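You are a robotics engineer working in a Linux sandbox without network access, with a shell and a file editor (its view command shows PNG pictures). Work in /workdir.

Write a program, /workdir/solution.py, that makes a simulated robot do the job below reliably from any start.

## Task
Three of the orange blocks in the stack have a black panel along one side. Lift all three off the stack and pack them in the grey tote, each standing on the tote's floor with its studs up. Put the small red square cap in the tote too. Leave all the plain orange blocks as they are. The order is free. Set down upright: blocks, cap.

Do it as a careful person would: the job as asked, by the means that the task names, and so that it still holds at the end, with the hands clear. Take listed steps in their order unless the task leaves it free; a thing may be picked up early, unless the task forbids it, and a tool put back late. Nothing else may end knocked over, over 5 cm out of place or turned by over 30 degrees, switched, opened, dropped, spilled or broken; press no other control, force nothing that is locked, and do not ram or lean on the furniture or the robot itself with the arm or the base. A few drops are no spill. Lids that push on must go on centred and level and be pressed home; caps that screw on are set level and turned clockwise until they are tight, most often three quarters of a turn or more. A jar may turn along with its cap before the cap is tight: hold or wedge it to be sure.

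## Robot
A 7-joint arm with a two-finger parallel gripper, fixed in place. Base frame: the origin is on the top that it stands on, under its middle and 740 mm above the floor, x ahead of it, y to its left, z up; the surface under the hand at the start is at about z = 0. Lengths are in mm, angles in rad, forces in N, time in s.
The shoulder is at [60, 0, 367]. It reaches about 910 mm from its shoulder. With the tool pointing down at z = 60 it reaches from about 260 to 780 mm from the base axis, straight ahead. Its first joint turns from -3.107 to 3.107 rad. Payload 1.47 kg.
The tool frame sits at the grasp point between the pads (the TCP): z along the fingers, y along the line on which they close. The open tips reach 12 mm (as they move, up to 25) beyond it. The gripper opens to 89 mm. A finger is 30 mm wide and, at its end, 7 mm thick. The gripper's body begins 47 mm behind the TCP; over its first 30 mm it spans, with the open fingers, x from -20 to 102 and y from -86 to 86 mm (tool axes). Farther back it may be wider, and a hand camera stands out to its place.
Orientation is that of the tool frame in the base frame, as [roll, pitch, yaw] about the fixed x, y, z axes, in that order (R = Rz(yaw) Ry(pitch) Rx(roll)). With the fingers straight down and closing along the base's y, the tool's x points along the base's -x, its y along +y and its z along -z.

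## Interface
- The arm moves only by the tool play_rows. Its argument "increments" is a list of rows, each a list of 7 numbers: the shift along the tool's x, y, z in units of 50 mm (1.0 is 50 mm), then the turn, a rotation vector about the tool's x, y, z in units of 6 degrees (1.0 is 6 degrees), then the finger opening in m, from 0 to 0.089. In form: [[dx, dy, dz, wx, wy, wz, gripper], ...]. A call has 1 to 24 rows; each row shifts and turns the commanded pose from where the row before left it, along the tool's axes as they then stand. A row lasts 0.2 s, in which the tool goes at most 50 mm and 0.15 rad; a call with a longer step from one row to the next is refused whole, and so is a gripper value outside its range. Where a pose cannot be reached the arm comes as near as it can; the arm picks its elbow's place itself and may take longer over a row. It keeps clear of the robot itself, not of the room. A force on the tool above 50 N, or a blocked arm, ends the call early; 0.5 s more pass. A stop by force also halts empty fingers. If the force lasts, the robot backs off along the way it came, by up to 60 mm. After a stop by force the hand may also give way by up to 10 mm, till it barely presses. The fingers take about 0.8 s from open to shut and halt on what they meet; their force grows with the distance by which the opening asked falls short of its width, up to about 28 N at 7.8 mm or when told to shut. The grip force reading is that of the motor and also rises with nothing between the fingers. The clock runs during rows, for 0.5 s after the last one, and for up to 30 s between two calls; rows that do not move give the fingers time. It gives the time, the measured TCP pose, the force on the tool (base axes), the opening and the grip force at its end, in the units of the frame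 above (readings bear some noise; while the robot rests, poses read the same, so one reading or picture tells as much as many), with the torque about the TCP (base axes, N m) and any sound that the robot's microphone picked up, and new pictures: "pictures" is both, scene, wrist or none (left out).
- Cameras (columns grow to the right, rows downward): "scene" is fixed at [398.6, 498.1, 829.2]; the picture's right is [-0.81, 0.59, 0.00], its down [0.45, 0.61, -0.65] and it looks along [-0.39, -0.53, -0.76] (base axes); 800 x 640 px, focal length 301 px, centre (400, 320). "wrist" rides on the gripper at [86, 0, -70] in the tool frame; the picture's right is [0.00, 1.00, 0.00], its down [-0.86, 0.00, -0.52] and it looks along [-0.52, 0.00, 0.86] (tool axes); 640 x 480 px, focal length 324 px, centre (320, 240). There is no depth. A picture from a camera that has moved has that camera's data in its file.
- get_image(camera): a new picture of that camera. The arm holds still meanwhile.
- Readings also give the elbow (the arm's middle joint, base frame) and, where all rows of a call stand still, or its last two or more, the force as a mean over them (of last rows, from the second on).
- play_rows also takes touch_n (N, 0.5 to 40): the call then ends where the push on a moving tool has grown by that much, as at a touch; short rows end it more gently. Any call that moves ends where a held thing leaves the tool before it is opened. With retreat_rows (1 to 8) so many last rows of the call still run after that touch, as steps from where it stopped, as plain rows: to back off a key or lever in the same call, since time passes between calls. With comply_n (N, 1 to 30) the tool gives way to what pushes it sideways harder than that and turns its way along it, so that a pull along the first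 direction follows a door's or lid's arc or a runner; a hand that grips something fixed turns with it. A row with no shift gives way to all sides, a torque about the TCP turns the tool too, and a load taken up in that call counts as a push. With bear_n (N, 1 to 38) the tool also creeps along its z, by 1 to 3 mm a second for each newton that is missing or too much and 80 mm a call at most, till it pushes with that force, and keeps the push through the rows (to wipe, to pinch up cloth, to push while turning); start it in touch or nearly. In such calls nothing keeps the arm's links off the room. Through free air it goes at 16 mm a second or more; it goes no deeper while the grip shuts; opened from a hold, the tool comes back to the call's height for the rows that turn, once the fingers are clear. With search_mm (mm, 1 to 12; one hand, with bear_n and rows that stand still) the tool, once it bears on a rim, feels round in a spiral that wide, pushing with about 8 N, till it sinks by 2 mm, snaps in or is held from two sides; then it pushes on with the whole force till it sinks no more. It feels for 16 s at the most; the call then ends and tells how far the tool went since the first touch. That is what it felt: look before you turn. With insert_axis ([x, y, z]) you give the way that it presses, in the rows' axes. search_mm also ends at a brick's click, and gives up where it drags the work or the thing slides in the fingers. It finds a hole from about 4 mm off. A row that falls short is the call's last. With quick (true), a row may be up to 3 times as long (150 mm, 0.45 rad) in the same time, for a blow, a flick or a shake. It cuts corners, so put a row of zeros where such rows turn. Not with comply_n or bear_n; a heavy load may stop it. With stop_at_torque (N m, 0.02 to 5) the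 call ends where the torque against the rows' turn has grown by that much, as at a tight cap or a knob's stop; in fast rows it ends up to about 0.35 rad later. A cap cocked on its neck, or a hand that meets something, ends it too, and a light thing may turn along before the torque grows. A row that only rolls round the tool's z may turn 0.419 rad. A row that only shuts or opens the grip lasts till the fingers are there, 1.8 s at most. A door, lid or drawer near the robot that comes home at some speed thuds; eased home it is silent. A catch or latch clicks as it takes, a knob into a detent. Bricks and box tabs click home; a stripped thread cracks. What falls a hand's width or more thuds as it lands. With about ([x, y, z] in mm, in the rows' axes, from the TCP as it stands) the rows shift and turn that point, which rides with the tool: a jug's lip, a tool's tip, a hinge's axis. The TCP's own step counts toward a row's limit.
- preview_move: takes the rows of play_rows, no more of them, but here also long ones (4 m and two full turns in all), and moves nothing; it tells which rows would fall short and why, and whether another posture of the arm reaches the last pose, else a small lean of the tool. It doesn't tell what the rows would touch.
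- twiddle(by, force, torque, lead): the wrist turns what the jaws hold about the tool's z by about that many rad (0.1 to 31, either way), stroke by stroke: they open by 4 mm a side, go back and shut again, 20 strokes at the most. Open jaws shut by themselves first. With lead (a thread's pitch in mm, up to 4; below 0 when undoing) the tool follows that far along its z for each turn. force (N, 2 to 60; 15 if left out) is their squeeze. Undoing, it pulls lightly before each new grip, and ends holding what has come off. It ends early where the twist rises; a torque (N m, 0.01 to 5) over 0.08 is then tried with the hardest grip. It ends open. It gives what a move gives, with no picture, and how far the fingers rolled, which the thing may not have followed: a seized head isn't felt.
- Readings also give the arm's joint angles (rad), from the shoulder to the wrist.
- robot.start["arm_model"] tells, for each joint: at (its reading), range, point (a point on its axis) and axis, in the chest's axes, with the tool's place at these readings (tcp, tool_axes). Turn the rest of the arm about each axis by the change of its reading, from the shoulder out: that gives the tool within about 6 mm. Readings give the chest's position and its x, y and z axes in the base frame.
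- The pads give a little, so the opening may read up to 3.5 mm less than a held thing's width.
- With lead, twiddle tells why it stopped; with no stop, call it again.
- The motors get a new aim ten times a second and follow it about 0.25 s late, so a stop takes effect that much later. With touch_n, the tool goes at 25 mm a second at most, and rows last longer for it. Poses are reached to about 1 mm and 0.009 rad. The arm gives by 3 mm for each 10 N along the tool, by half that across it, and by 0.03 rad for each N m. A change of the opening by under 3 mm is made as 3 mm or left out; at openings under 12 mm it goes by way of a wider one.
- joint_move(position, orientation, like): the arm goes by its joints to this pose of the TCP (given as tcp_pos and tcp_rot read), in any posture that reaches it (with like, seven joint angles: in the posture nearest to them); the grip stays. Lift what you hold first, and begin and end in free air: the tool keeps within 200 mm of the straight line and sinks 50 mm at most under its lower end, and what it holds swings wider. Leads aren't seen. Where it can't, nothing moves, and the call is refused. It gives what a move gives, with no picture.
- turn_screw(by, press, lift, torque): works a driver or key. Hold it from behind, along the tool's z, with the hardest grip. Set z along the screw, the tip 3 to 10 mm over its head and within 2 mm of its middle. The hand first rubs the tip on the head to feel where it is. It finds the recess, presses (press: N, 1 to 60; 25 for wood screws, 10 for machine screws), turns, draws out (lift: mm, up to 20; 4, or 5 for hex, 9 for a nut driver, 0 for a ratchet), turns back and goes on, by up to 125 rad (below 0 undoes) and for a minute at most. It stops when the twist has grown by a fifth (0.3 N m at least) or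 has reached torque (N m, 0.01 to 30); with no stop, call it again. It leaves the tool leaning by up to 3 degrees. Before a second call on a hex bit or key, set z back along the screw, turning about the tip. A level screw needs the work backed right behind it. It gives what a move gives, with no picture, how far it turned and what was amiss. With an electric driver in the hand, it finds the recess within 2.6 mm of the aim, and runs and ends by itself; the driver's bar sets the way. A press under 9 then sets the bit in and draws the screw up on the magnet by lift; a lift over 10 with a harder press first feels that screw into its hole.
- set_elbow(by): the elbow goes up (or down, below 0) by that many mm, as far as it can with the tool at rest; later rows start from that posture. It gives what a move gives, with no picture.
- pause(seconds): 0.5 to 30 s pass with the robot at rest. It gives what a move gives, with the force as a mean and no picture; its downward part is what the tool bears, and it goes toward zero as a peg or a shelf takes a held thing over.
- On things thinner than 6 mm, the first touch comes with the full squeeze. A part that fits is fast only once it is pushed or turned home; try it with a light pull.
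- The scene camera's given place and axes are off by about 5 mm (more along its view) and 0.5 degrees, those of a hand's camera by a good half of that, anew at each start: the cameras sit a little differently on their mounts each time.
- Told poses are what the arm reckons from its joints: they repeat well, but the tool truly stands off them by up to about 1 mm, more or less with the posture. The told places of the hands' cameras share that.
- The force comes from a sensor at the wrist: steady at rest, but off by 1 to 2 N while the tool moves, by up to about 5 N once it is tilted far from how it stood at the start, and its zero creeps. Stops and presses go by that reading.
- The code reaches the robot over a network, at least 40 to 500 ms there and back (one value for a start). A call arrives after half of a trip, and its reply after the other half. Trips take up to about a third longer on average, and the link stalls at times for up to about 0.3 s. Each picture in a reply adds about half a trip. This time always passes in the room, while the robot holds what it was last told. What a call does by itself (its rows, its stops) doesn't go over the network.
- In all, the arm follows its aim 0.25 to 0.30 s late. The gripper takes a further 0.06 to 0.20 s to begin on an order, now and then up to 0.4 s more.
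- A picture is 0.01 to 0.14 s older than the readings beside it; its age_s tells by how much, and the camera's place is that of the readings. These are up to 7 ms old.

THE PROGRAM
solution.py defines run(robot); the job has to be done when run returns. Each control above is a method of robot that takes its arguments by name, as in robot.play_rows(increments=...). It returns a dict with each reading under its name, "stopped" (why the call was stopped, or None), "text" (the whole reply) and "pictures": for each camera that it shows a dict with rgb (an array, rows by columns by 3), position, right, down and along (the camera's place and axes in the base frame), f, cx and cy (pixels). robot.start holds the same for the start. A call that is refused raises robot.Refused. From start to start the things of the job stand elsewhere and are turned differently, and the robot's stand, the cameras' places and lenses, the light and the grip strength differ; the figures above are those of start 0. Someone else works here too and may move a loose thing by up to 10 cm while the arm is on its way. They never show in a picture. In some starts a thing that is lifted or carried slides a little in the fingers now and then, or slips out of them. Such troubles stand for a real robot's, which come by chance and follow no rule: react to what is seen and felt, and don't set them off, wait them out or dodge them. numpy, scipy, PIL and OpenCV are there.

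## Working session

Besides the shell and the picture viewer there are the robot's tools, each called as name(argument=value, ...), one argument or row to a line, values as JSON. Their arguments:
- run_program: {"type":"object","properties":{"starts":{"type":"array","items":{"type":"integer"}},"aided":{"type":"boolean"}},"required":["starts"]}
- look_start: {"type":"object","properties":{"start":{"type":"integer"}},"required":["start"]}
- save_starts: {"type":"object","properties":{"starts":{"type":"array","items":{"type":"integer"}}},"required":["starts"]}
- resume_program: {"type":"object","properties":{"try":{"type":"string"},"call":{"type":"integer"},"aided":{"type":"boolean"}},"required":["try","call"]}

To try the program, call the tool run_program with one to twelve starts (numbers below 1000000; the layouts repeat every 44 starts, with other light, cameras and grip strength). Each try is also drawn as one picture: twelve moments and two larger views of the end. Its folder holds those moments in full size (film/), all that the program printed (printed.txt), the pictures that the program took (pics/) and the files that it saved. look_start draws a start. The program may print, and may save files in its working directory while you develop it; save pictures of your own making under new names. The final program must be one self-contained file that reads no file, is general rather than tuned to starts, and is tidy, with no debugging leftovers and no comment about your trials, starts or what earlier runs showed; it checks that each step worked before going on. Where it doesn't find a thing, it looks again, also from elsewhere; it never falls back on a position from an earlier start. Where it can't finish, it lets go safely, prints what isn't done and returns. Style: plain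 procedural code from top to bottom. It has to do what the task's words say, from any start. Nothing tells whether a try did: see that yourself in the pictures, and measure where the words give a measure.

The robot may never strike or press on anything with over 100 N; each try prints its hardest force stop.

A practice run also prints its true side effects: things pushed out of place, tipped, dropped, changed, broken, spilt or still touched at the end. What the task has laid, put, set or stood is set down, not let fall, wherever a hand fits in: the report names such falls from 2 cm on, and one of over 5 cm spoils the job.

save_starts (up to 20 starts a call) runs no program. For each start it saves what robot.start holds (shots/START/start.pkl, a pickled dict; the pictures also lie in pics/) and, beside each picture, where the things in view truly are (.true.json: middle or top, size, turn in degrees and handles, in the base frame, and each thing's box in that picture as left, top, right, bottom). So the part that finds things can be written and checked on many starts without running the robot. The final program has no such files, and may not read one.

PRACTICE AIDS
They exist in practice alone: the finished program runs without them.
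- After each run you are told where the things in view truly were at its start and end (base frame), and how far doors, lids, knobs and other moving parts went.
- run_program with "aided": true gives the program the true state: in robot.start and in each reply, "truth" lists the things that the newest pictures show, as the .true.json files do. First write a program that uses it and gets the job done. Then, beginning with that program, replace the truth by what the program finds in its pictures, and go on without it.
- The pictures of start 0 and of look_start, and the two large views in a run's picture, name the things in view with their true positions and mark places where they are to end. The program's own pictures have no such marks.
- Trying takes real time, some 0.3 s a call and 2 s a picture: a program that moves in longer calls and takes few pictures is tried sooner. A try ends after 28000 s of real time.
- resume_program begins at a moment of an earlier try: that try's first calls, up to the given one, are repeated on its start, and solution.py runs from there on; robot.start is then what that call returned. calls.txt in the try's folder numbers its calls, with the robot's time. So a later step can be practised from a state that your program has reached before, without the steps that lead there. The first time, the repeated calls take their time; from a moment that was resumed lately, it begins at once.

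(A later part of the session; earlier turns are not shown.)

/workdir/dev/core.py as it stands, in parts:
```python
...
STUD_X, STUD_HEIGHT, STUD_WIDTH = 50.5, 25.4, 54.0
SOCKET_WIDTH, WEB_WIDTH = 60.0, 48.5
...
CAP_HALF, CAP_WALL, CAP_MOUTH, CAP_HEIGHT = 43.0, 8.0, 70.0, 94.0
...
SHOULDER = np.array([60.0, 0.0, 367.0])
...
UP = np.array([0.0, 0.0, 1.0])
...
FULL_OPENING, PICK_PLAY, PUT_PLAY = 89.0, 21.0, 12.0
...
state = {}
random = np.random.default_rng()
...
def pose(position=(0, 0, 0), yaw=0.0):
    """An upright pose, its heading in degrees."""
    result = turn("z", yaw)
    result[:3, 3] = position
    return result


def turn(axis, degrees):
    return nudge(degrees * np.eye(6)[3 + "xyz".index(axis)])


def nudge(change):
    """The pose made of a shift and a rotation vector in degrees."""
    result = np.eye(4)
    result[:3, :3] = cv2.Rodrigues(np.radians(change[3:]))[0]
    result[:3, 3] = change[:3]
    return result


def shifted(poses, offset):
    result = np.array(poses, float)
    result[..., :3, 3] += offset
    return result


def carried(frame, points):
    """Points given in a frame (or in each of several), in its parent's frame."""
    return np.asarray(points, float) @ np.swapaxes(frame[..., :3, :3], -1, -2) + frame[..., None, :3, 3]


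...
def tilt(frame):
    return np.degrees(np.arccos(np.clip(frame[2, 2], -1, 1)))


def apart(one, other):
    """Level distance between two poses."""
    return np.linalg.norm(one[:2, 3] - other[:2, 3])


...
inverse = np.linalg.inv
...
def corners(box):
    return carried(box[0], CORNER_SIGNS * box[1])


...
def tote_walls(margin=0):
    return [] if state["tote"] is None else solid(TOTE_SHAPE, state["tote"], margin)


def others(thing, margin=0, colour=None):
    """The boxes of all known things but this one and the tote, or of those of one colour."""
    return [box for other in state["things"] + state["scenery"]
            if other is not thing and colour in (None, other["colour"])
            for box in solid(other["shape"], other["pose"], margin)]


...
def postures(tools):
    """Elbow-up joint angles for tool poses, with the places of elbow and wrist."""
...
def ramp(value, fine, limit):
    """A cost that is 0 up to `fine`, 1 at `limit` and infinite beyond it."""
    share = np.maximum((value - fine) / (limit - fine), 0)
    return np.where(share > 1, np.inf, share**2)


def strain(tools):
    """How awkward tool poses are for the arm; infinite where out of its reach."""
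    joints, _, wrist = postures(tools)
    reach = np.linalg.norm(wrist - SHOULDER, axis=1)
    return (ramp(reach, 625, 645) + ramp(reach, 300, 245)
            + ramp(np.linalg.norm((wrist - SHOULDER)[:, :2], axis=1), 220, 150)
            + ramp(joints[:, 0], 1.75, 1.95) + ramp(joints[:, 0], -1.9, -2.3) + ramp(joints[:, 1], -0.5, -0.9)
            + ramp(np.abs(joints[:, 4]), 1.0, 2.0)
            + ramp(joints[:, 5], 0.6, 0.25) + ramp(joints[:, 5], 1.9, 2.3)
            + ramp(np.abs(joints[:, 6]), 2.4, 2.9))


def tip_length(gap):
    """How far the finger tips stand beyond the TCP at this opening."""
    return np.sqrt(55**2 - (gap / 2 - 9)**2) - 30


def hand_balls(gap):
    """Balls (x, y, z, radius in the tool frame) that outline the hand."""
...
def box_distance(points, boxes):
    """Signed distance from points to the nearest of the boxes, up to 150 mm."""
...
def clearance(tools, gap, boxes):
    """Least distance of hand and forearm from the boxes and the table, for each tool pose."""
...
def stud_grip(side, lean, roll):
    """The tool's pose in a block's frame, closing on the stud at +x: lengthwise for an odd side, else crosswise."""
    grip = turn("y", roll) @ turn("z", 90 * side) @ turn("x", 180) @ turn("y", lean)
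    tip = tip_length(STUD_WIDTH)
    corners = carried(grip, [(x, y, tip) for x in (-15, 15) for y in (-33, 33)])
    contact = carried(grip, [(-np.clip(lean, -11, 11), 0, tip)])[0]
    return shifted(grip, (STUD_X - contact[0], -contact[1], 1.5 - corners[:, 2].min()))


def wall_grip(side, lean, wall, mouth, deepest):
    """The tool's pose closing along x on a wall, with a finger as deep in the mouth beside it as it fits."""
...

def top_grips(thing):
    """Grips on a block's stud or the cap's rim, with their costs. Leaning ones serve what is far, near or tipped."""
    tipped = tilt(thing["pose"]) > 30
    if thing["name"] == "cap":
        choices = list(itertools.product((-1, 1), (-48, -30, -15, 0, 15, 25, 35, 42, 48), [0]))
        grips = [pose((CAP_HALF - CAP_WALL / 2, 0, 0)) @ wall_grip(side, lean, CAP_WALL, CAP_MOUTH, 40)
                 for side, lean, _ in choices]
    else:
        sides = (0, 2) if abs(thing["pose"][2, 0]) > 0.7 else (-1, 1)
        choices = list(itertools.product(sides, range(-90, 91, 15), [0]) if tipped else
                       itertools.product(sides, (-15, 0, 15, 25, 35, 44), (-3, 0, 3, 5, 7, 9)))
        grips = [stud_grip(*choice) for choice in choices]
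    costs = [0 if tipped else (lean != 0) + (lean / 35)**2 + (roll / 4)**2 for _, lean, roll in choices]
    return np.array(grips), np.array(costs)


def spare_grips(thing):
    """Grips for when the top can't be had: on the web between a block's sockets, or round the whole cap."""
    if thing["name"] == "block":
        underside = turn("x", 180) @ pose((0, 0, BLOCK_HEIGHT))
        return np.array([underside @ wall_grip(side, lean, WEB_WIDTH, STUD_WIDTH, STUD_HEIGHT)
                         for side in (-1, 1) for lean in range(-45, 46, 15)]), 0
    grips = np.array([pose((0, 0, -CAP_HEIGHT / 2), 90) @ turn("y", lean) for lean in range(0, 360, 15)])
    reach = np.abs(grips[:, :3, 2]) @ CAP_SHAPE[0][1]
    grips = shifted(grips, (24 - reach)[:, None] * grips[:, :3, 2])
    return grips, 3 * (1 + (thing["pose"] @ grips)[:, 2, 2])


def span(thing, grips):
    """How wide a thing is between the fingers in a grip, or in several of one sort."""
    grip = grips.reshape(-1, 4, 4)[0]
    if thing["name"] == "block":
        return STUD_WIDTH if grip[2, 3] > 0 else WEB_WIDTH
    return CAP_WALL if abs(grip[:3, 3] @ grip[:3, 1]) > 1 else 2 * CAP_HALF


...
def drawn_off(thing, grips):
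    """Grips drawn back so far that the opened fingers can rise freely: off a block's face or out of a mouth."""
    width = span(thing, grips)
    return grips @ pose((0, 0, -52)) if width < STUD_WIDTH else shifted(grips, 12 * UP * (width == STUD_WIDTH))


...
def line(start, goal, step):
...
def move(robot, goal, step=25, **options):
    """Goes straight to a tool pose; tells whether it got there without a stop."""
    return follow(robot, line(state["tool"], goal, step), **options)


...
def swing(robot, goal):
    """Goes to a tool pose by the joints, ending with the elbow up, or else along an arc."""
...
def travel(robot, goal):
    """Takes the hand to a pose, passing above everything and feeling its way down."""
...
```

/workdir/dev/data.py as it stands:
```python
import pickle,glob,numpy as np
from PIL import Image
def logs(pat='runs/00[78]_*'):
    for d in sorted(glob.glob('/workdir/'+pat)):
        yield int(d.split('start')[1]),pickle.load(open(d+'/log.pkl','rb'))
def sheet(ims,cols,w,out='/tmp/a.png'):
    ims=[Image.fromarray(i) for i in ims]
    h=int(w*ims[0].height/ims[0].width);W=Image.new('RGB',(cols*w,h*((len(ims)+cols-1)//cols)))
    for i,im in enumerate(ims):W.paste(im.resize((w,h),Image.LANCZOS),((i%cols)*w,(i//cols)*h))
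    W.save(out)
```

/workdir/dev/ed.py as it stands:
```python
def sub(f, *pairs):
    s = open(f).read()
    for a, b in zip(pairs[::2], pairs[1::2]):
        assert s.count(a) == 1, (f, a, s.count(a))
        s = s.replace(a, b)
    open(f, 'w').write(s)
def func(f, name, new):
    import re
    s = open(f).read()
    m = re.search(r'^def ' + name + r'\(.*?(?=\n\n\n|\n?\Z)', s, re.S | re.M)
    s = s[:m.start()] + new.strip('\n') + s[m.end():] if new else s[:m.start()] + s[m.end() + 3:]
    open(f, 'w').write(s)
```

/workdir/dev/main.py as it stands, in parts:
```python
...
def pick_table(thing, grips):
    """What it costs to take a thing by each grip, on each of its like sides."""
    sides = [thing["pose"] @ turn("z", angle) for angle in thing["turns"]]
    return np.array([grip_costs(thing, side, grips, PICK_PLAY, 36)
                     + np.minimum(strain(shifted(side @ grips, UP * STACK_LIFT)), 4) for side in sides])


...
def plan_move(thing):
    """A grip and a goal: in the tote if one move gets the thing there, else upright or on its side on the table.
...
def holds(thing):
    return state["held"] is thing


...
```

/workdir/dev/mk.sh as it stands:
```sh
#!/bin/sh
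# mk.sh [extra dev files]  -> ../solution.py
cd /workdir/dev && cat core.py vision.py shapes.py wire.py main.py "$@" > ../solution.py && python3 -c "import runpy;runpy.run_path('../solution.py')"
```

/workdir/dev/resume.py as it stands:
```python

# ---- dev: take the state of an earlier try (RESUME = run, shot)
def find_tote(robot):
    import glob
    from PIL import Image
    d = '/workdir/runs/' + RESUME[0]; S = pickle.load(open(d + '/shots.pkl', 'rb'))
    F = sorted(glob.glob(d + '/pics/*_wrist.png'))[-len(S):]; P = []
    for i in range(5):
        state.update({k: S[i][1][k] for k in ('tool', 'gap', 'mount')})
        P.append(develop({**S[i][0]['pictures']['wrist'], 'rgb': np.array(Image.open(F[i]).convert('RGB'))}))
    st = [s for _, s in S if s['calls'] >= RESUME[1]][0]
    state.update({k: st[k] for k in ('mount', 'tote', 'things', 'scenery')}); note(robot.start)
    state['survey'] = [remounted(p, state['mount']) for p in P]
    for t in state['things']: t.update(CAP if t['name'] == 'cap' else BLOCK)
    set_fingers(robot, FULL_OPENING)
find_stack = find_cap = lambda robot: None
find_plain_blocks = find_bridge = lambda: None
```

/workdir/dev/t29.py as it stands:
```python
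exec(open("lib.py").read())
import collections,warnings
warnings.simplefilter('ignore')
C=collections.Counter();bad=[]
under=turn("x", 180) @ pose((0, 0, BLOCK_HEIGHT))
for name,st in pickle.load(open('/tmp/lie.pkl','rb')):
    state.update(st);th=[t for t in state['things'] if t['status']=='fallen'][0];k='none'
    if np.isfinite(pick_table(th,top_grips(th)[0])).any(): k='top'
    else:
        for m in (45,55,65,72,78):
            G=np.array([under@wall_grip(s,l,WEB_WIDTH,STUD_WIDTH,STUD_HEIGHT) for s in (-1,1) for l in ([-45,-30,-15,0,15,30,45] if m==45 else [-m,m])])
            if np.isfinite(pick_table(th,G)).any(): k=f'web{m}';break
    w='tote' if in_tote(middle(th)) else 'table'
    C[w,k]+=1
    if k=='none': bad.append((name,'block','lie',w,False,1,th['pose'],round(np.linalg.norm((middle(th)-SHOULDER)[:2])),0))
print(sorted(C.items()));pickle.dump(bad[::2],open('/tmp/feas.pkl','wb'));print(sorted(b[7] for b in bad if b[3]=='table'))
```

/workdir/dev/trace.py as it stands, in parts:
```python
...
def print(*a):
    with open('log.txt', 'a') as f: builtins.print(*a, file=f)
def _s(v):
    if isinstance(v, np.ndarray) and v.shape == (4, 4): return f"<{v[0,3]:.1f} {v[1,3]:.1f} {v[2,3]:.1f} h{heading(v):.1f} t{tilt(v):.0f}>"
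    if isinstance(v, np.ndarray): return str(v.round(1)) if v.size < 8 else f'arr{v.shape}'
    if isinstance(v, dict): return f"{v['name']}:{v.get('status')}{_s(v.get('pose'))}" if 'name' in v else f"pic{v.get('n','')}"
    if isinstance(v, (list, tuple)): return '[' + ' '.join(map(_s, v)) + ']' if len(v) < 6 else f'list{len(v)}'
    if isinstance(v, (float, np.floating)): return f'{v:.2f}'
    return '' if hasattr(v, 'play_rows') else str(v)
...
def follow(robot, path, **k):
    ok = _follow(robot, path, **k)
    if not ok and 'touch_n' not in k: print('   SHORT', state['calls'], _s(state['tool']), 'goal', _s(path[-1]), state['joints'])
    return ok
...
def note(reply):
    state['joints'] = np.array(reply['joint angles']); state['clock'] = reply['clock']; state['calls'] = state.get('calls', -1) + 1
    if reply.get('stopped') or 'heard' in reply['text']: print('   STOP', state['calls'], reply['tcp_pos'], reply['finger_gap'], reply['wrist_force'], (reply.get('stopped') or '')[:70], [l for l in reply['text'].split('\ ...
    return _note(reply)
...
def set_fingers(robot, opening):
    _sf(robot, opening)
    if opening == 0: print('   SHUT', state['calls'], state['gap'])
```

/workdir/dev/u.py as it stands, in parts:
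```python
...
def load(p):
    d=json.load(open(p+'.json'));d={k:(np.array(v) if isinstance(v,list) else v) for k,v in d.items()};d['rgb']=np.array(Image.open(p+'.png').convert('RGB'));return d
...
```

View /tmp/a.png

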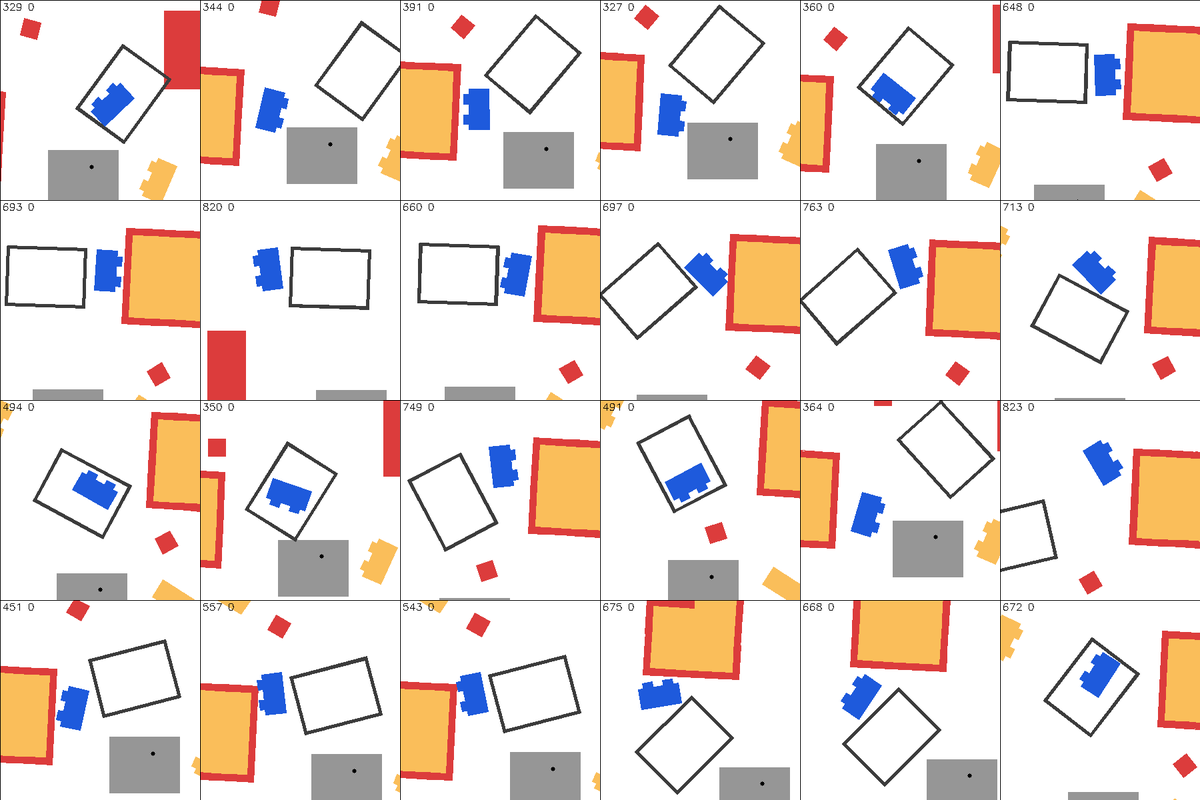

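```bash
cd /workdir/dev; cat > t30.py <<'E'
exec(open("lib.py").read())
import collections,warnings
warnings.simplefilter('ignore')
s=pickle.load(open(sorted(glob.glob('/workdir/shots/*/start.pkl'))[0],'rb'))
m=s['arm_model'];print([j['range'] for j in (m['joints'] if 'joints' in m else m)])
C=collections.Counter()
for name,st in pickle.load(open('/tmp/lie.pkl','rb')):
    state.update(st);th=[t for t in state['things'] if t['status']=='fallen'][0]
    G=top_grips(th)[0]
    if np.isfinite(pick_table(th,G)).any(): continue
    T=np.concatenate([th['pose']@turn('z',a)@G for a in (0,180)]);B=tote_walls()+others(th)
    room=np.minimum(clearance(T,75,B),clearance(shifted(T,th['pose'][:3,2]*12),75,B))
    if room.max()<5: C['room',int(max(clearance(T,75,B).max(),-30)//10*10)]+=1;continue
    T=T[room>=5];j,_,w=postures(T);r=np.linalg.norm(w-SHOULDER,axis=1)
    terms=dict(far=r>645,near=r<245,rad=np.linalg.norm((w-SHOULDER)[:,:2],axis=1)<150,q2=j[:,1]<-.9,q5=abs(j[:,4])>2,q6=(j[:,5]<.25)|(j[:,5]>2.3),q7=abs(j[:,6])>2.9)
    i=np.argmin(sum(terms.values())+1e-4*abs(r-450));k=tuple(n for n in terms if terms[n][i]);C[k]+=1
    if k!=('far',): print(k,j[i],r[i].round())
for k in C: print(k,C[k])
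E
python3 t30.py
```

```text
Traceback (most recent call last):
  File "/workdir/dev/t30.py", line 5, in <module>
    m=s['arm_model'];print([j['range'] for j in (m['joints'] if 'joints' in m else m)])
                            ~^^^^^^^^^
TypeError: string indices must be integers, not 'str'
```

```bash
cd /workdir/dev; sed -i "s/^m=s\['arm_model'\].*/import re;print(re.findall(r\"range.: ([^]]*\\\\])\",str(s['arm_model'])))/" t30.py; python3 t30.py
```

```text
['[[-3.05433, 3.05433]']
('q6',) [0.87 0.27 0.   2.59 1.2  0.12 0.13] 302.0
('q6',) [1.01 0.24 0.   2.65 1.41 0.12 0.2 ] 284.0
('q6',) [ 0.91  0.2   0.    2.78 -0.    0.17 -1.16] 247.0
('q6', 'q7') [1.17 0.26 0.   2.61 1.23 0.03 3.1 ] 295.0
('q6',) [ 0.43  0.24  0.    2.67  0.    0.23 -2.21] 279.0
() [ 0.95  1.32  0.    0.67 -0.    1.15 -1.02] 643.0
('near', 'q6') [ 0.49  0.15  0.    2.81 -1.47  0.21  2.38] 237.0
('q6',) [ 0.73  0.24  0.    2.67 -0.    0.23  1.05] 278.0
('q6', 'q7') [ 1.44  0.27  0.    2.59  1.22  0.07 -3.13] 300.0
('q6',) [ 1.08  0.29  0.    2.56  0.96  0.07 -0.  ] 310.0
('q6',) [ 0.19  0.24  0.    2.67 -0.    0.23 -1.75] 279.0
() [-0.33  0.3   0.    2.58  0.    0.26 -2.59] 304.0
('q6',) [0.41 0.18 0.   2.77 1.66 0.17 0.62] 249.0
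('near', 'q5', 'q6') [ 0.44  0.11  0.    2.89 -2.14  0.15  2.66] 214.0
('near', 'q6') [0.61 0.15 0.   2.83 0.   0.16 0.44] 231.0
('q5', 'q6', 'q7') [-0.76  0.18  0.    2.75  2.48  0.06  3.01] 256.0
() [-0.19  1.34  0.    0.64 -0.    1.17 -1.76] 644.0
('near', 'q6') [-0.42  0.14  0.    2.85 -1.62  0.2   2.51] 226.0
('room', 0) 22
('q6',) 8
('far',) 18
('room', -10) 24
('room', 10) 11
('q6', 'q7') 2
() 3
('room', -20) 6
('near', 'q6') 3
('near', 'q5', 'q6') 1
('q5', 'q6', 'q7') 1
```

```bash
cd /workdir/dev; cat > cfg.py <<'E'
RESUME = '031_start56', 44
def run(robot):
    state.update(opening=FULL_OPENING, mount=np.eye(4), held=None, tote=None, survey=[], things=[], scenery=[])
    note(robot.start); find_tote(robot)
    def where():
        r = robot.get_image(camera='wrist'); t = min((t for t in r['truth'] if t['name'] == 'star block'), key=lambda t: t['centre'][2])
        builtins.print('   block', t['centre'], t['tilt'], t['yaw']); return t
    frame = pose((786.4, -150.6, 51.1), 4.5) @ turn('x', -90)
    c = (frame @ pose((0, 0, -50.8)))[:3, 3] + 50.7 * UP
    set_fingers(robot, 60)
    tool = pose(c + (-20, 0, 0), 4.5) @ turn('y', -35) @ turn('x', 180) @ pose((0, 0, -tip_length(60)))
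    builtins.print(strain(tool[None]), tool[:3, 2])
    travel(robot, shifted(tool, 40 * UP)); where()
    move(robot, shifted(tool, -10 * UP), 10, touch_n=5)
    def go(goal, n):
        rows, last = [], state['tool']
        for t in line(last, goal, 10):
            step = inverse(last) @ t; last = t
            rows.append([*(step[:3, 3] / 50).tolist(), *(Rotation.from_matrix(step[:3, :3]).as_rotvec(degrees=True) / 6).tolist(), 0.06])
        r = note(robot.play_rows(increments=rows, bear_n=n, insert_axis=(-state['tool'][2, :3]).tolist()))
        builtins.print(r['tcp_pos'], r['wrist_force'], r['stopped'], r['text'][:0]); where()
    go(state['tool'], 10)
    go(shifted(state['tool'], (-60, 0, 0)), 10)
    go(shifted(state['tool'], (0, 50, 0)), 10)
    p = pose(state['tool'][:3, 3]); go(p @ turn('z', 25) @ inverse(p) @ state['tool'], 10)
    move(robot, shifted(state['tool'], 40 * UP), 10); where()
E
./mk.sh trace.py resume.py cfg.py
```

```text
(no output)
```

resume_program(
  try="031_start56",
  call=44,
  aided=true,
)

```text
start 56: the program ran to its end; ended at 121 s after 17 calls; force stops 0; side effects: star blockf2 tipped; star blockf2 was dropped, not set down; star block was let fall 22 cm into its place; picture: runs/032_start56/film.png
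truly, at the start (base frame, mm): star block middle [707.0, -333.0, 222.0], turned 87.0 degrees; crate top [421.0, 102.0, 4.0], turned 147.0 degrees; star block middle [502.0, -323.0, 222.0], turned 87.0 degrees; star block middle [498.0, -426.0, 222.0], turned 87.0 degrees; cap marker middle [257.0, -290.0, 47.0], turned 97.0 degrees; block middle [503.0, -323.0, 121.0], turned 87.0 degrees; block middle [493.0, -529.0, 222.0], turned 87.0 degrees; block middle [498.0, -426.0, 121.0], turned 87.0 degrees; block middle [703.0, -436.0, 222.0], turned 87.0 degrees; block middle [492.0, -529.0, 121.0], turned 87.0 degrees; block middle [488.0, -632.0, 222.0], turned 87.0 degrees
truly, at the end (base frame, mm): star block middle [789.0, -188.0, 51.0], turned -86.0 degrees; crate top [421.0, 102.0, 4.0], turned 147.0 degrees; star block middle [499.0, -325.0, 222.0], turned 87.0 degrees; star block middle [497.0, -427.0, 222.0], turned 88.0 degrees; cap marker middle [257.0, -290.0, 47.0], turned 97.0 degrees; block middle [707.0, -335.0, 121.0], turned 87.0 degrees; block middle [502.0, -323.0, 121.0], turned 87.0 degrees; block middle [703.0, -436.0, 222.0], turned 87.0 degrees; block middle [498.0, -426.0, 121.0], turned 87.0 degrees; block middle [698.0, -539.0, 222.0], turned 87.0 degrees; block middle [492.0, -529.0, 121.0], turned 87.0 degrees; block middle [493.0, -529.0, 222.0], turned 87.0 degrees; grey tote middle [421.0, 102.0, 90.0], turned 147.0 degrees
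[inf] [ 0.57180829  0.04500229 -0.81915204]
   block [790.0, -187.0, 51.0] 90 -78.0
[759.3, -203.0, 126.9] [-0.4, -1.2, 4.1] None 
   block [790.0, -187.0, 50.0] 90 -83.0
[707.1, -203.0, 133.4] [5.2, 0.1, 16.2] None 
   block [776.0, -188.0, 72.0] 90 4.0
[702.8, -195.0, 129.9] [0.6, -1.4, -1.7] stopped in row 4: the held thing left the tool; the commanded pose is now the measured one 
   block [790.0, -188.0, 51.0] 90 -86.0
[708.5, -191.3, 127.0] [4.0, 1.8, 9.3] None 
   block [789.0, -188.0, 52.0] 90 4.0
   block [789.0, -188.0, 51.0] 90 -86.0
```

```bash
cd /workdir/dev; cat > cfg.py <<'E'
def run(robot):
    import pickle
    state.update(opening=FULL_OPENING, mount=np.eye(4), held=None, tote=None, survey=[], things=[], scenery=[])
    note(robot.start); rng = np.random.default_rng(0); out = []
    for yaw0 in (0, 70, 140):
        home = pose((480, 0, 380), yaw0) @ turn('x', 180); swing(robot, home)
        n = 0
        while n < 130:
            t = pose((60 + rng.uniform(210, 400), 0, rng.uniform(50, 400))) @ nudge(np.array([0, 0, 0, *rng.normal(0, 10, 2), 0])) @ turn('z', yaw0 + rng.uniform(-35, 35)) @ turn('x', 180)
            if strain(t[None])[0] < 0.7: continue
            n += 1
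            step = inverse(state['tool']) @ t
            r = robot.preview_move(increments=[[*(step[:3, 3] / 50).tolist(), *(Rotation.from_matrix(step[:3, :3]).as_rotvec(degrees=True) / 6).tolist(), 0.06]])
            out.append((t, r['text']))
    pickle.dump(out, open('prev.pkl', 'wb'))
E
./mk.sh cfg.py
```

```text
(no output)
```

run_program(
  starts=[0],
  aided=true,
)

```text
start 0: the program ran to its end; ended at 162 s after 393 calls; force stops 0; side effects: none; picture: runs/033_start0/film.png
truly, at the start (base frame, mm): star block middle [264.0, -735.0, 222.0], turned 42.0 degrees; crate top [551.0, -368.0, 4.0], turned -155.0 degrees; star block middle [126.0, -584.0, 222.0], turned 42.0 degrees; star block middle [50.0, -653.0, 222.0], turned 42.0 degrees; cap marker middle [158.0, -225.0, 47.0], turned -153.0 degrees; grey tote middle [551.0, -368.0, 90.0], turned -155.0 degrees
truly, at the end (base frame, mm): star block middle [264.0, -735.0, 222.0], turned 42.0 degrees; star block middle [126.0, -584.0, 222.0], turned 42.0 degrees; star block middle [50.0, -653.0, 222.0], turned 42.0 degrees; cap marker middle [158.0, -225.0, 47.0], turned -153.0 degrees
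```

```bash
cd /workdir/dev; cat > t31.py <<'E'
exec(open("lib.py").read())
import collections,re
R=pickle.load(open('/workdir/runs/033_start0/prev.pkl','rb'))
C=collections.Counter(re.sub(r'[-\d.]+','#',t)[:230] for _,t in R)
for k,v in C.most_common(6): print(v,repr(k))
E
python3 t31.py
```

```text
385 'every row is in reach'
4 'would fall short: row # (row #: joint # at its end (# is at the shoulder); short by # mm and # rad; another posture of the arm reaches the last pose)'
1 'would fall short: row # (row #: joint #, # at its end (# is at the shoulder); short by # mm and # rad; another posture of the arm reaches the last pose)'
```

```bash
cd /workdir/dev; cat >> t31.py <<'E'
T=np.array([t for t,_ in R]);j,_,w=postures(T);r=np.linalg.norm(w-SHOULDER,axis=1);rad=np.linalg.norm((w-SHOULDER)[:,:2],axis=1)
for i,(t,x) in enumerate(R):
    if 'short' in x: print(j[i],r[i].round(),rad[i].round(),x[30:60])
print(np.percentile(r,[0,5,20]),np.percentile(rad,[0,5,20]),np.percentile(abs(j[:,6]),[80,90,95,100]))
s=pickle.load(open(sorted(glob.glob('/workdir/shots/*/start.pkl'))[0],'rb'));print(s['arm_model']['range'])
E
python3 t31.py | tail -8
```

```text
1 'would fall short: row # (row #: joint #, # at its end (# is at the shoulder); short by # mm and # rad; another posture of the arm reaches the last pose)'
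[-0.28 -0.33 -0.    3.05 -0.31  0.11  1.1 ] 165.0 165.0 : joint 4 at its end (1 is at 
[-0.14 -1.3  -0.    3.29 -0.01  0.87 -1.04] 97.0 76.0 : joint 4 at its end (1 is at 
[ 0.53 -0.69 -0.    3.18 -0.41  0.34 -3.02] 127.0 123.0 : joint 2, 4 at its end (1 is 
[ 0.36 -0.62 -0.    3.04 -0.46  0.22  2.25] 170.0 158.0 : joint 4 at its end (1 is at 
[ 0.01 -0.9  -0.    3.27  0.43  0.44  2.91] 102.0 97.0 : joint 4 at its end (1 is at 
[ 96.55 136.6  185.84] [ 68.59 116.12 152.25] [2.61 2.9  3.03 3.13]
[[-3.05433, 3.05433], [-2.02458, 2.05949], [-3.05433, 3.05433], [-0.05236, 3.15905], [-3.05433, 3.05433], [-1.65806, 3.10669], [-3.05433, 3.05433]]
```

```bash
cd /workdir/dev; cat > /tmp/e.py <<'E'
import sys; sys.path.insert(0,'/workdir/dev')
from ed import *
func('core.py','strain','''
def strain(tools):
    """How awkward tool poses are for the arm; infinite where out of its reach."""
    joints, _, wrist = postures(tools)
    reach, radius = (np.linalg.norm((wrist - SHOULDER)[:, :axes], axis=1) for axes in (3, 2))
    cramp = (ramp(reach, 300, 245) + ramp(radius, 220, 150) + ramp(joints[:, 1], -0.5, -0.9)
             + ramp(np.abs(joints[:, 4]), 1.0, 2.0) + ramp(joints[:, 5], 0.6, 0.25))
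    return (np.minimum(cramp, 10) + ramp(reach, 625, 645) + ramp(reach, 200, 185) + ramp(radius, 140, 120)
            + ramp(joints[:, 0], 1.75, 1.95) + ramp(joints[:, 0], -1.9, -2.3) + ramp(joints[:, 5], 1.9, 2.3)
            + ramp(np.abs(joints[:, 4]), 2.0, 2.3) + ramp(np.abs(joints[:, 6]), 2.4, 2.9))
''')
sub('core.py',
'''    corners = carried(grip, [(x, y, tip) for x in (-15, 15) for y in (-33, 33)])
''','''    fingers = carried(grip, list(itertools.product((-15, 15), (-33, 33), (tip, tip - 53))))
''','1.5 - corners[:, 2].min()','1.5 - fingers[:, 2].min()',
'12 * UP * (width == STUD_WIDTH)','7 * UP * (width == STUD_WIDTH)')
func('core.py','top_grips','''
def top_grips(thing):
    """Grips on a block's stud or the cap's rim, with their costs. Leaning ones serve what is far, near or tipped."""
    tipped = tilt(thing["pose"]) > 30
    if thing["name"] == "cap":
        choices = list(itertools.product((-1, 1), (-48, -30, -15, 0, 15, 25, 35, 42, 48), [0]))
        grips = [pose((CAP_HALF - CAP_WALL / 2, 0, 0)) @ wall_grip(side, lean, CAP_WALL, CAP_MOUTH, 40)
                 for side, lean, _ in choices]
    else:
        sides = (0, 2) if abs(thing["pose"][2, 0]) > 0.7 else (-1, 1)
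        choices = list(itertools.product(sides, both_ways(15, 30, 45, 60, 75, 83, 90, 95, 100), [0]) if tipped else
                       itertools.product(sides, (-15, 0, 15, 25, 35, 44), (-3, 0, 3, 5, 7, 9)))
        grips = [stud_grip(*choice) for choice in choices]
    costs = [max(abs(lean) - 90, 0) / 2 if tipped else (lean != 0) + (lean / 35)**2 + (roll / 4)**2
             for _, lean, roll in choices]
    return np.array(grips), np.array(costs)
''')
sub('core.py','''        return np.array([underside @ wall_grip(side, lean, WEB_WIDTH, STUD_WIDTH, STUD_HEIGHT)
                         for side in (-1, 1) for lean in range(-45, 46, 15)]), 0
''','''        choices = np.array(list(itertools.product((-1, 1), both_ways(15, 30, 45, 55, 65, 72))))
        grips = [underside @ wall_grip(side, lean, WEB_WIDTH, STUD_WIDTH, STUD_HEIGHT) for side, lean in choices]
        return np.array(grips), (choices[:, 1] / 45)**4
''','''def top_grips(''','''def both_ways(*leans):
    return [0, *leans, *np.negative(leans)]


def top_grips(''')
E
python3 /tmp/e.py; python3 t29.py; python3 t30.py | tail -9
```

```text
[(('table', 'none'), 30), (('table', 'top'), 163), (('table', 'web45'), 2), (('table', 'web55'), 2), (('table', 'web65'), 2), (('table', 'web72'), 4), (('table', 'web78'), 4), (('tote', 'none'), 7), (('tote', 'top'), 37), (('tote', 'web45'), 2), (('tote', 'web65'), 1), (('tote', 'web72'), 5), (('tote', 'web78'), 2)]
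[203, 284, 305, 316, 453, 456, 456, 457, 460, 465, 515, 543, 557, 570, 634, 660, 675, 693, 697, 706, 719, 720, 756, 763, 808, 810, 818, 820, 823, 832]
('near', 'q6') [ 0.44  0.1   0.    2.91 -0.93  0.13  2.75] 209.0
('q6',) [ 0.5   0.23  0.    2.68 -0.47  0.15  0.11] 276.0
('near', 'q6') 1
('far',) 13
('room', -10) 12
('room', 10) 4
('room', 0) 27
('room', -20) 3
('q6',) 1
```

```bash
cd /workdir/dev; cat > t30.py <<'E'
exec(open("lib.py").read())
import collections,warnings
warnings.simplefilter('ignore')
C=collections.defaultdict(list)
for name,st in pickle.load(open('/tmp/lie.pkl','rb')):
    state.update(st);th=[t for t in state['things'] if t['status']=='fallen'][0]
    G=top_grips(th)[0]
    if np.isfinite(pick_table(th,G)).any(): continue
    T=np.concatenate([th['pose']@turn('z',a)@G for a in (0,180)]);B=tote_walls()+others(th)
    T=T[np.isfinite(strain(T))]
    if not len(T): C['far'].append(0);continue
    room=clearance(T,75,B);t=T[np.argmax(room)];b=hand_balls(75);p=carried(t,b[:,:3])
    d=box_distance(p,B)-b[:,3];i=np.argmin(d)
    k=tuple(b[i].round()) if abs(d[i]-room.max())<.1 else 'arm/table'
    w=int(np.argmin([box_distance(p[i:i+1],[x])[0] for x in B]))
    C[str(k).replace('np.float64',''),'tote' if w<4 else str(np.round(B[w][1]))].append(round(room.max()))
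for k in C: print(k,C[k])
E
python3 t30.py
```

```text
('arm/table', '[140 175  50]') [18]
far [0, 0, 0, 0, 0, 0, 0, 0, 0]
('((-11.0), (-42.0), (12.0), (5.0))', '[138.  87.  30.]') [6, 1, 7, 1, 1, 1, 10, 7, 2, 4]
('((60.0), (0.0), (-102.0), (10.0))', 'tote') [0, -5, -2, -1, -1, 1, -5, -4, 0, -1]
('((-43.0), (0.0), (-88.0), (17.0))', 'tote') [11, 5, 0]
('((11.0), (42.0), (12.0), (5.0))', 'tote') [-10, -11, -6, -2]
('((0.0), (-22.0), (-100.0), (33.0))', 'tote') [10, -11, 1, 0]
('((-11.0), (42.0), (12.0), (5.0))', '[138.  87.  30.]') [6, 1, 1, 1, 3, 1, 6, 6, 1]
('((0.0), (-64.0), (-38.0), (9.0))', 'tote') [-14]
('((11.0), (-42.0), (12.0), (5.0))', '[138.  87.  30.]') [-2]
('((0.0), (-74.0), (-53.0), (7.0))', 'tote') [7, 5]
('((0.0), (74.0), (-53.0), (7.0))', 'tote') [5]
('((-11.0), (-42.0), (12.0), (5.0))', 'tote') [-11]
('((0.0), (64.0), (-38.0), (9.0))', '[102.  51.  51.]') [1]
('((11.0), (42.0), (12.0), (5.0))', '[138.  87.  30.]') [8]
('((90.0), (0.0), (-79.0), (19.0))', '[140 175  50]') [22]
('((0.0), (-64.0), (-38.0), (9.0))', '[102.  51.  51.]') [6]
('((0.0), (-64.0), (-38.0), (9.0))', '[140 175  50]') [10]
```

```bash
cd /workdir/dev; cat > inject.py <<'E'

# ---- dev: injected drops
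import os
DROP_P, DROP_CAP, DROP_MAX = 0.45, 0.6, 3
_rng = np.random.default_rng(int.from_bytes(os.urandom(4), 'little'))
_c2 = carry
def carry(robot, thing, path):
    if not holds(thing) or thing.get('dropped') or state.get('drops', 0) >= DROP_MAX: return _c2(robot, thing, path)
    thing['dropped'] = True
    if _rng.random() > (DROP_CAP if thing['name'] == 'cap' else DROP_P): return _c2(robot, thing, path)
    far = np.array([apart(p @ inverse(state['grip']), thing['pose']) for p in path])
    i = int(np.argmax(far >= 30 + _rng.random()**1.3 * (far.max() - 30))); state['drops'] = state.get('drops', 0) + 1
    if i > 15: follow(robot, path[:i - 15]); path = path[i - 15:]; i = 15
    if not holds(thing): return False
    rows, last, wide = [], state['tool'], (span(thing, state['grip']) + 3) / 1000
    for n, tool in enumerate(path[:i + 2]):
        step = inverse(last) @ tool; last = tool
        rows.append([*(step[:3, 3] / 50).tolist(), *(Rotation.from_matrix(step[:3, :3]).as_rotvec(degrees=True) / 6).tolist(), wide if n >= i - 1 else 0])
    r = robot.play_rows(increments=rows + [[0] * 6 + [wide]] * 3); state['calls'] += 1
    r = robot.play_rows(increments=[[0] * 7] * 4); r['stopped'] = 'injected'
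    note(r)
    print('   DROP', thing['name'], _s(state['tool'] @ inverse(state['grip'])), state['gap'])
    return False
E
cat > show.sh <<'E'
#!/bin/sh
# brief log of a run folder pattern
for d in /workdir/runs/$1; do echo "== $(basename $d)"; grep -E "DROP|EXAM|SHORT|left the tool|plan_move.*-> None|(lower|grasp|locate|place).*-> False|Stopped|Not done|not found" $d/log.txt | sed -e 's/\[pic[^]]*\]//' -e 's/ gap.*//' -e 's/\.[0-9]\b//g' -e 's/ \[[^[]*stopped in.*left the tool.*/ LEFT/' -e 's/\(SHORT.*>\) \[.*/\1/' -e 's/EXAM \([a-z]*\) \[[^]]*\]/EXAM \1/' | cut -c1-${2:-120} | uniq | head -${3:-24}; done
E
./mk.sh trace.py inject.py
```

```text
(no output)
```

run_program(
  starts=[59,60,61,62,63,64,65,66],
  aided=true,
)

```text
start 59: the program ran to its end; ended at 1733 s after 620 calls; force stops 0; side effects: star blockf2 tipped; star blockf2 was dropped, not set down; star block was let fall 22 cm into its place; picture: runs/034_start59/film.png
truly, at the start (base frame, mm): star block middle [735.0, 264.0, 222.0], turned 132.0 degrees; crate top [370.0, 569.0, 4.0], turned -92.0 degrees; star block middle [584.0, 127.0, 222.0], turned 132.0 degrees; star block middle [653.0, 50.0, 222.0], turned 132.0 degrees; cap marker middle [293.0, 60.0, 47.0], turned -156.0 degrees; block middle [584.0, 127.0, 121.0], turned 132.0 degrees; block middle [653.0, 50.0, 121.0], turned 132.0 degrees; block middle [735.0, 265.0, 121.0], turned 132.0 degrees; block middle [805.0, 188.0, 222.0], turned 132.0 degrees
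truly, at the end (base frame, mm): star block middle [593.0, 399.0, 51.0], turned 2.0 degrees; crate top [369.0, 570.0, 4.0], turned -93.0 degrees; star block middle [370.0, 454.0, 68.0], turned 86.0 degrees; star block middle [309.0, 636.0, 68.0], turned 177.0 degrees; cap marker middle [306.0, 585.0, 153.0], turned 87.0 degrees; grey tote middle [369.0, 570.0, 90.0], turned -93.0 degrees

start 60: the program ran to its end; ended at 1371 s after 562 calls; force stops 0; side effects: star blockb2 tipped; star blockb2 was dropped, not set down; star block was let fall 17 cm into its place; star block was let fall 5 cm into its place; picture: runs/034_start60/film.png
truly, at the start (base frame, mm): star block middle [707.0, -333.0, 222.0], turned 87.0 degrees; crate top [389.0, 213.0, 4.0], turned 23.0 degrees; star block middle [502.0, -323.0, 222.0], turned 87.0 degrees; star block middle [498.0, -426.0, 222.0], turned 87.0 degrees; cap marker middle [276.0, -127.0, 47.0], turned 93.0 degrees; block middle [503.0, -323.0, 121.0], turned 87.0 degrees
truly, at the end (base frame, mm): star block middle [498.0, 248.0, 68.0], turned 23.0 degrees; star block middle [328.0, 216.0, 55.0], turned -53.0 degrees; star block middle [160.0, -531.0, 64.0], turned 89.0 degrees; cap marker middle [477.0, 293.0, 153.0], turned -157.0 degrees; grey tote middle [389.0, 213.0, 90.0], turned 23.0 degrees

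start 61: the program ran to its end; ended at 290 s after 125 calls; force stops 0; side effects: none; picture: runs/034_start61/film.png
truly, at the start (base frame, mm): star block middle [633.0, 606.0, 222.0], turned 177.0 degrees; crate top [96.0, 430.0, 4.0], turned 93.0 degrees; star block middle [623.0, 402.0, 222.0], turned 177.0 degrees; star block middle [726.0, 397.0, 222.0], turned 177.0 degrees; cap marker middle [320.0, -65.0, 47.0], turned -71.0 degrees; grey tote middle [96.0, 430.0, 90.0], turned 93.0 degrees
truly, at the end (base frame, mm): star block middle [82.0, 543.0, 68.0], turned -87.0 degrees; crate top [96.0, 430.0, 4.0], turned 93.0 degrees; star block middle [160.0, 371.0, 68.0], turned 3.0 degrees; star block middle [37.0, 365.0, 68.0], turned 3.0 degrees; cap marker middle [34.0, 416.0, 153.0], turned 2.0 degrees; grey tote middle [96.0, 430.0, 90.0], turned 93.0 degrees

start 62: the program ran to its end; ended at 1473 s after 541 calls; force stops 0; side effects: marker red tipped; marker red was dropped, not set down; picture: runs/034_start62/film.png
truly, at the start (base frame, mm): star block middle [94.0, 533.0, 222.0], turned -93.0 degrees; crate top [425.0, -161.0, 4.0], turned -36.0 degrees; star block middle [298.0, 523.0, 222.0], turned -93.0 degrees; star block middle [303.0, 626.0, 222.0], turned -93.0 degrees; cap marker middle [749.0, 303.0, 47.0], turned -14.0 degrees
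truly, at the end (base frame, mm): star block middle [411.0, -76.0, 68.0], turned 55.0 degrees; crate top [425.0, -161.0, 4.0], turned -36.0 degrees; star block middle [340.0, -175.0, 68.0], turned -126.0 degrees; star block middle [509.0, -232.0, 68.0], turned 144.0 degrees; cap marker middle [696.0, 155.0, 43.0], turned -18.0 degrees; grey tote middle [425.0, -161.0, 90.0], turned -36.0 degrees

start 63: the program ran to its end; ended at 1732 s after 521 calls; force stops 0; side effects: marker red tipped; marker red was dropped, not set down; picture: runs/034_start63/film.png
truly, at the start (base frame, mm): star block middle [807.0, -333.0, 222.0], turned 87.0 degrees; star block middle [602.0, -323.0, 222.0], turned 87.0 degrees; star block middle [598.0, -426.0, 222.0], turned 87.0 degrees; cap marker middle [273.0, -330.0, 47.0], turned 70.0 degrees; block middle [603.0, -323.0, 121.0], turned 87.0 degrees; block middle [598.0, -426.0, 121.0], turned 87.0 degrees; block middle [593.0, -529.0, 222.0], turned 87.0 degrees
truly, at the end (base frame, mm): star block middle [445.0, 280.0, 68.0], turned -119.0 degrees; crate top [507.0, 371.0, 4.0], turned 61.0 degrees; star block middle [484.0, 455.0, 68.0], turned -29.0 degrees; star block middle [594.0, 395.0, 68.0], turned 151.0 degrees; cap marker middle [228.0, -205.0, 43.0], turned 72.0 degrees; grey tote middle [507.0, 371.0, 90.0], turned 61.0 degrees

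start 64: the program ran to its end; ended at 1707 s after 587 calls; force stops 0; side effects: marker red tipped; picture: runs/034_start64/film.png
truly, at the start (base frame, mm): star block middle [144.0, 533.0, 222.0], turned -93.0 degrees; crate top [484.0, 70.0, 4.0], turned 140.0 degrees; star block middle [348.0, 523.0, 222.0], turned -93.0 degrees; star block middle [353.0, 626.0, 222.0], turned -93.0 degrees; cap marker middle [670.0, 420.0, 47.0], turned -130.0 degrees; block middle [143.0, 533.0, 121.0], turned -93.0 degrees; block middle [147.0, 636.0, 222.0], turned -93.0 degrees; block middle [348.0, 523.0, 121.0], turned -93.0 degrees
truly, at the end (base frame, mm): star block middle [489.0, -17.0, 68.0], turned -130.0 degrees; star block middle [569.0, 76.0, 68.0], turned 49.0 degrees; star block middle [390.0, 136.0, 68.0], turned 139.0 degrees; cap marker middle [731.0, 211.0, 43.0], turned -132.0 degrees; grey tote middle [484.0, 70.0, 90.0], turned 140.0 degrees

start 65: the program ran to its end; ended at 1185 s after 479 calls; force stops 0; side effects: star blockb2 tipped; star blockb2 tipped; star blockb2 was dropped, not set down; star blockb2 was dropped, not set down; star block was let fall 23 cm into its place; star block was let fall 19 cm into its place; picture: runs/034_start65/film.png
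truly, at the start (base frame, mm): star block middle [707.0, -333.0, 222.0], turned 87.0 degrees; crate top [341.0, 232.0, 4.0], turned -103.0 degrees; star block middle [502.0, -323.0, 222.0], turned 87.0 degrees; star block middle [498.0, -426.0, 222.0], turned 87.0 degrees; cap marker middle [73.0, -368.0, 47.0], turned -175.0 degrees; block middle [503.0, -323.0, 121.0], turned 87.0 degrees
truly, at the end (base frame, mm): star block middle [255.0, 190.0, 68.0], turned 173.0 degrees; crate top [341.0, 233.0, 4.0], turned -103.0 degrees; star block middle [463.0, -49.0, 62.0], turned -64.0 degrees; star block middle [379.0, 152.0, 55.0], turned 157.0 degrees; cap marker middle [262.0, 241.0, 153.0], turned -7.0 degrees; grey tote middle [341.0, 233.0, 90.0], turned -103.0 degrees

start 66: the program ran to its end; ended at 325 s after 127 calls; force stops 0; side effects: none; picture: runs/034_start66/film.png
truly, at the start (base frame, mm): star block middle [735.0, 264.0, 222.0], turned 132.0 degrees; crate top [102.0, 544.0, 4.0], turned 39.0 degrees; star block middle [584.0, 127.0, 222.0], turned 132.0 degrees; star block middle [653.0, 50.0, 222.0], turned 132.0 degrees; cap marker middle [284.0, 68.0, 47.0], turned -55.0 degrees; block middle [584.0, 127.0, 121.0], turned 132.0 degrees; block middle [723.0, -26.0, 222.0], turned 132.0 degrees; block middle [653.0, 50.0, 121.0], turned 132.0 degrees; block middle [722.0, -26.0, 121.0], turned 132.0 degrees; block middle [792.0, -102.0, 222.0], turned 132.0 degrees
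truly, at the end (base frame, mm): star block middle [15.0, 557.0, 68.0], turned -51.0 degrees; crate top [102.0, 544.0, 4.0], turned 39.0 degrees; star block middle [196.0, 610.0, 68.0], turned -141.0 degrees; star block middle [94.0, 458.0, 68.0], turned -51.0 degrees; cap marker middle [135.0, 489.0, 153.0], turned 39.0 degrees; grey tote middle [102.0, 544.0, 90.0], turned 39.0 degrees
```

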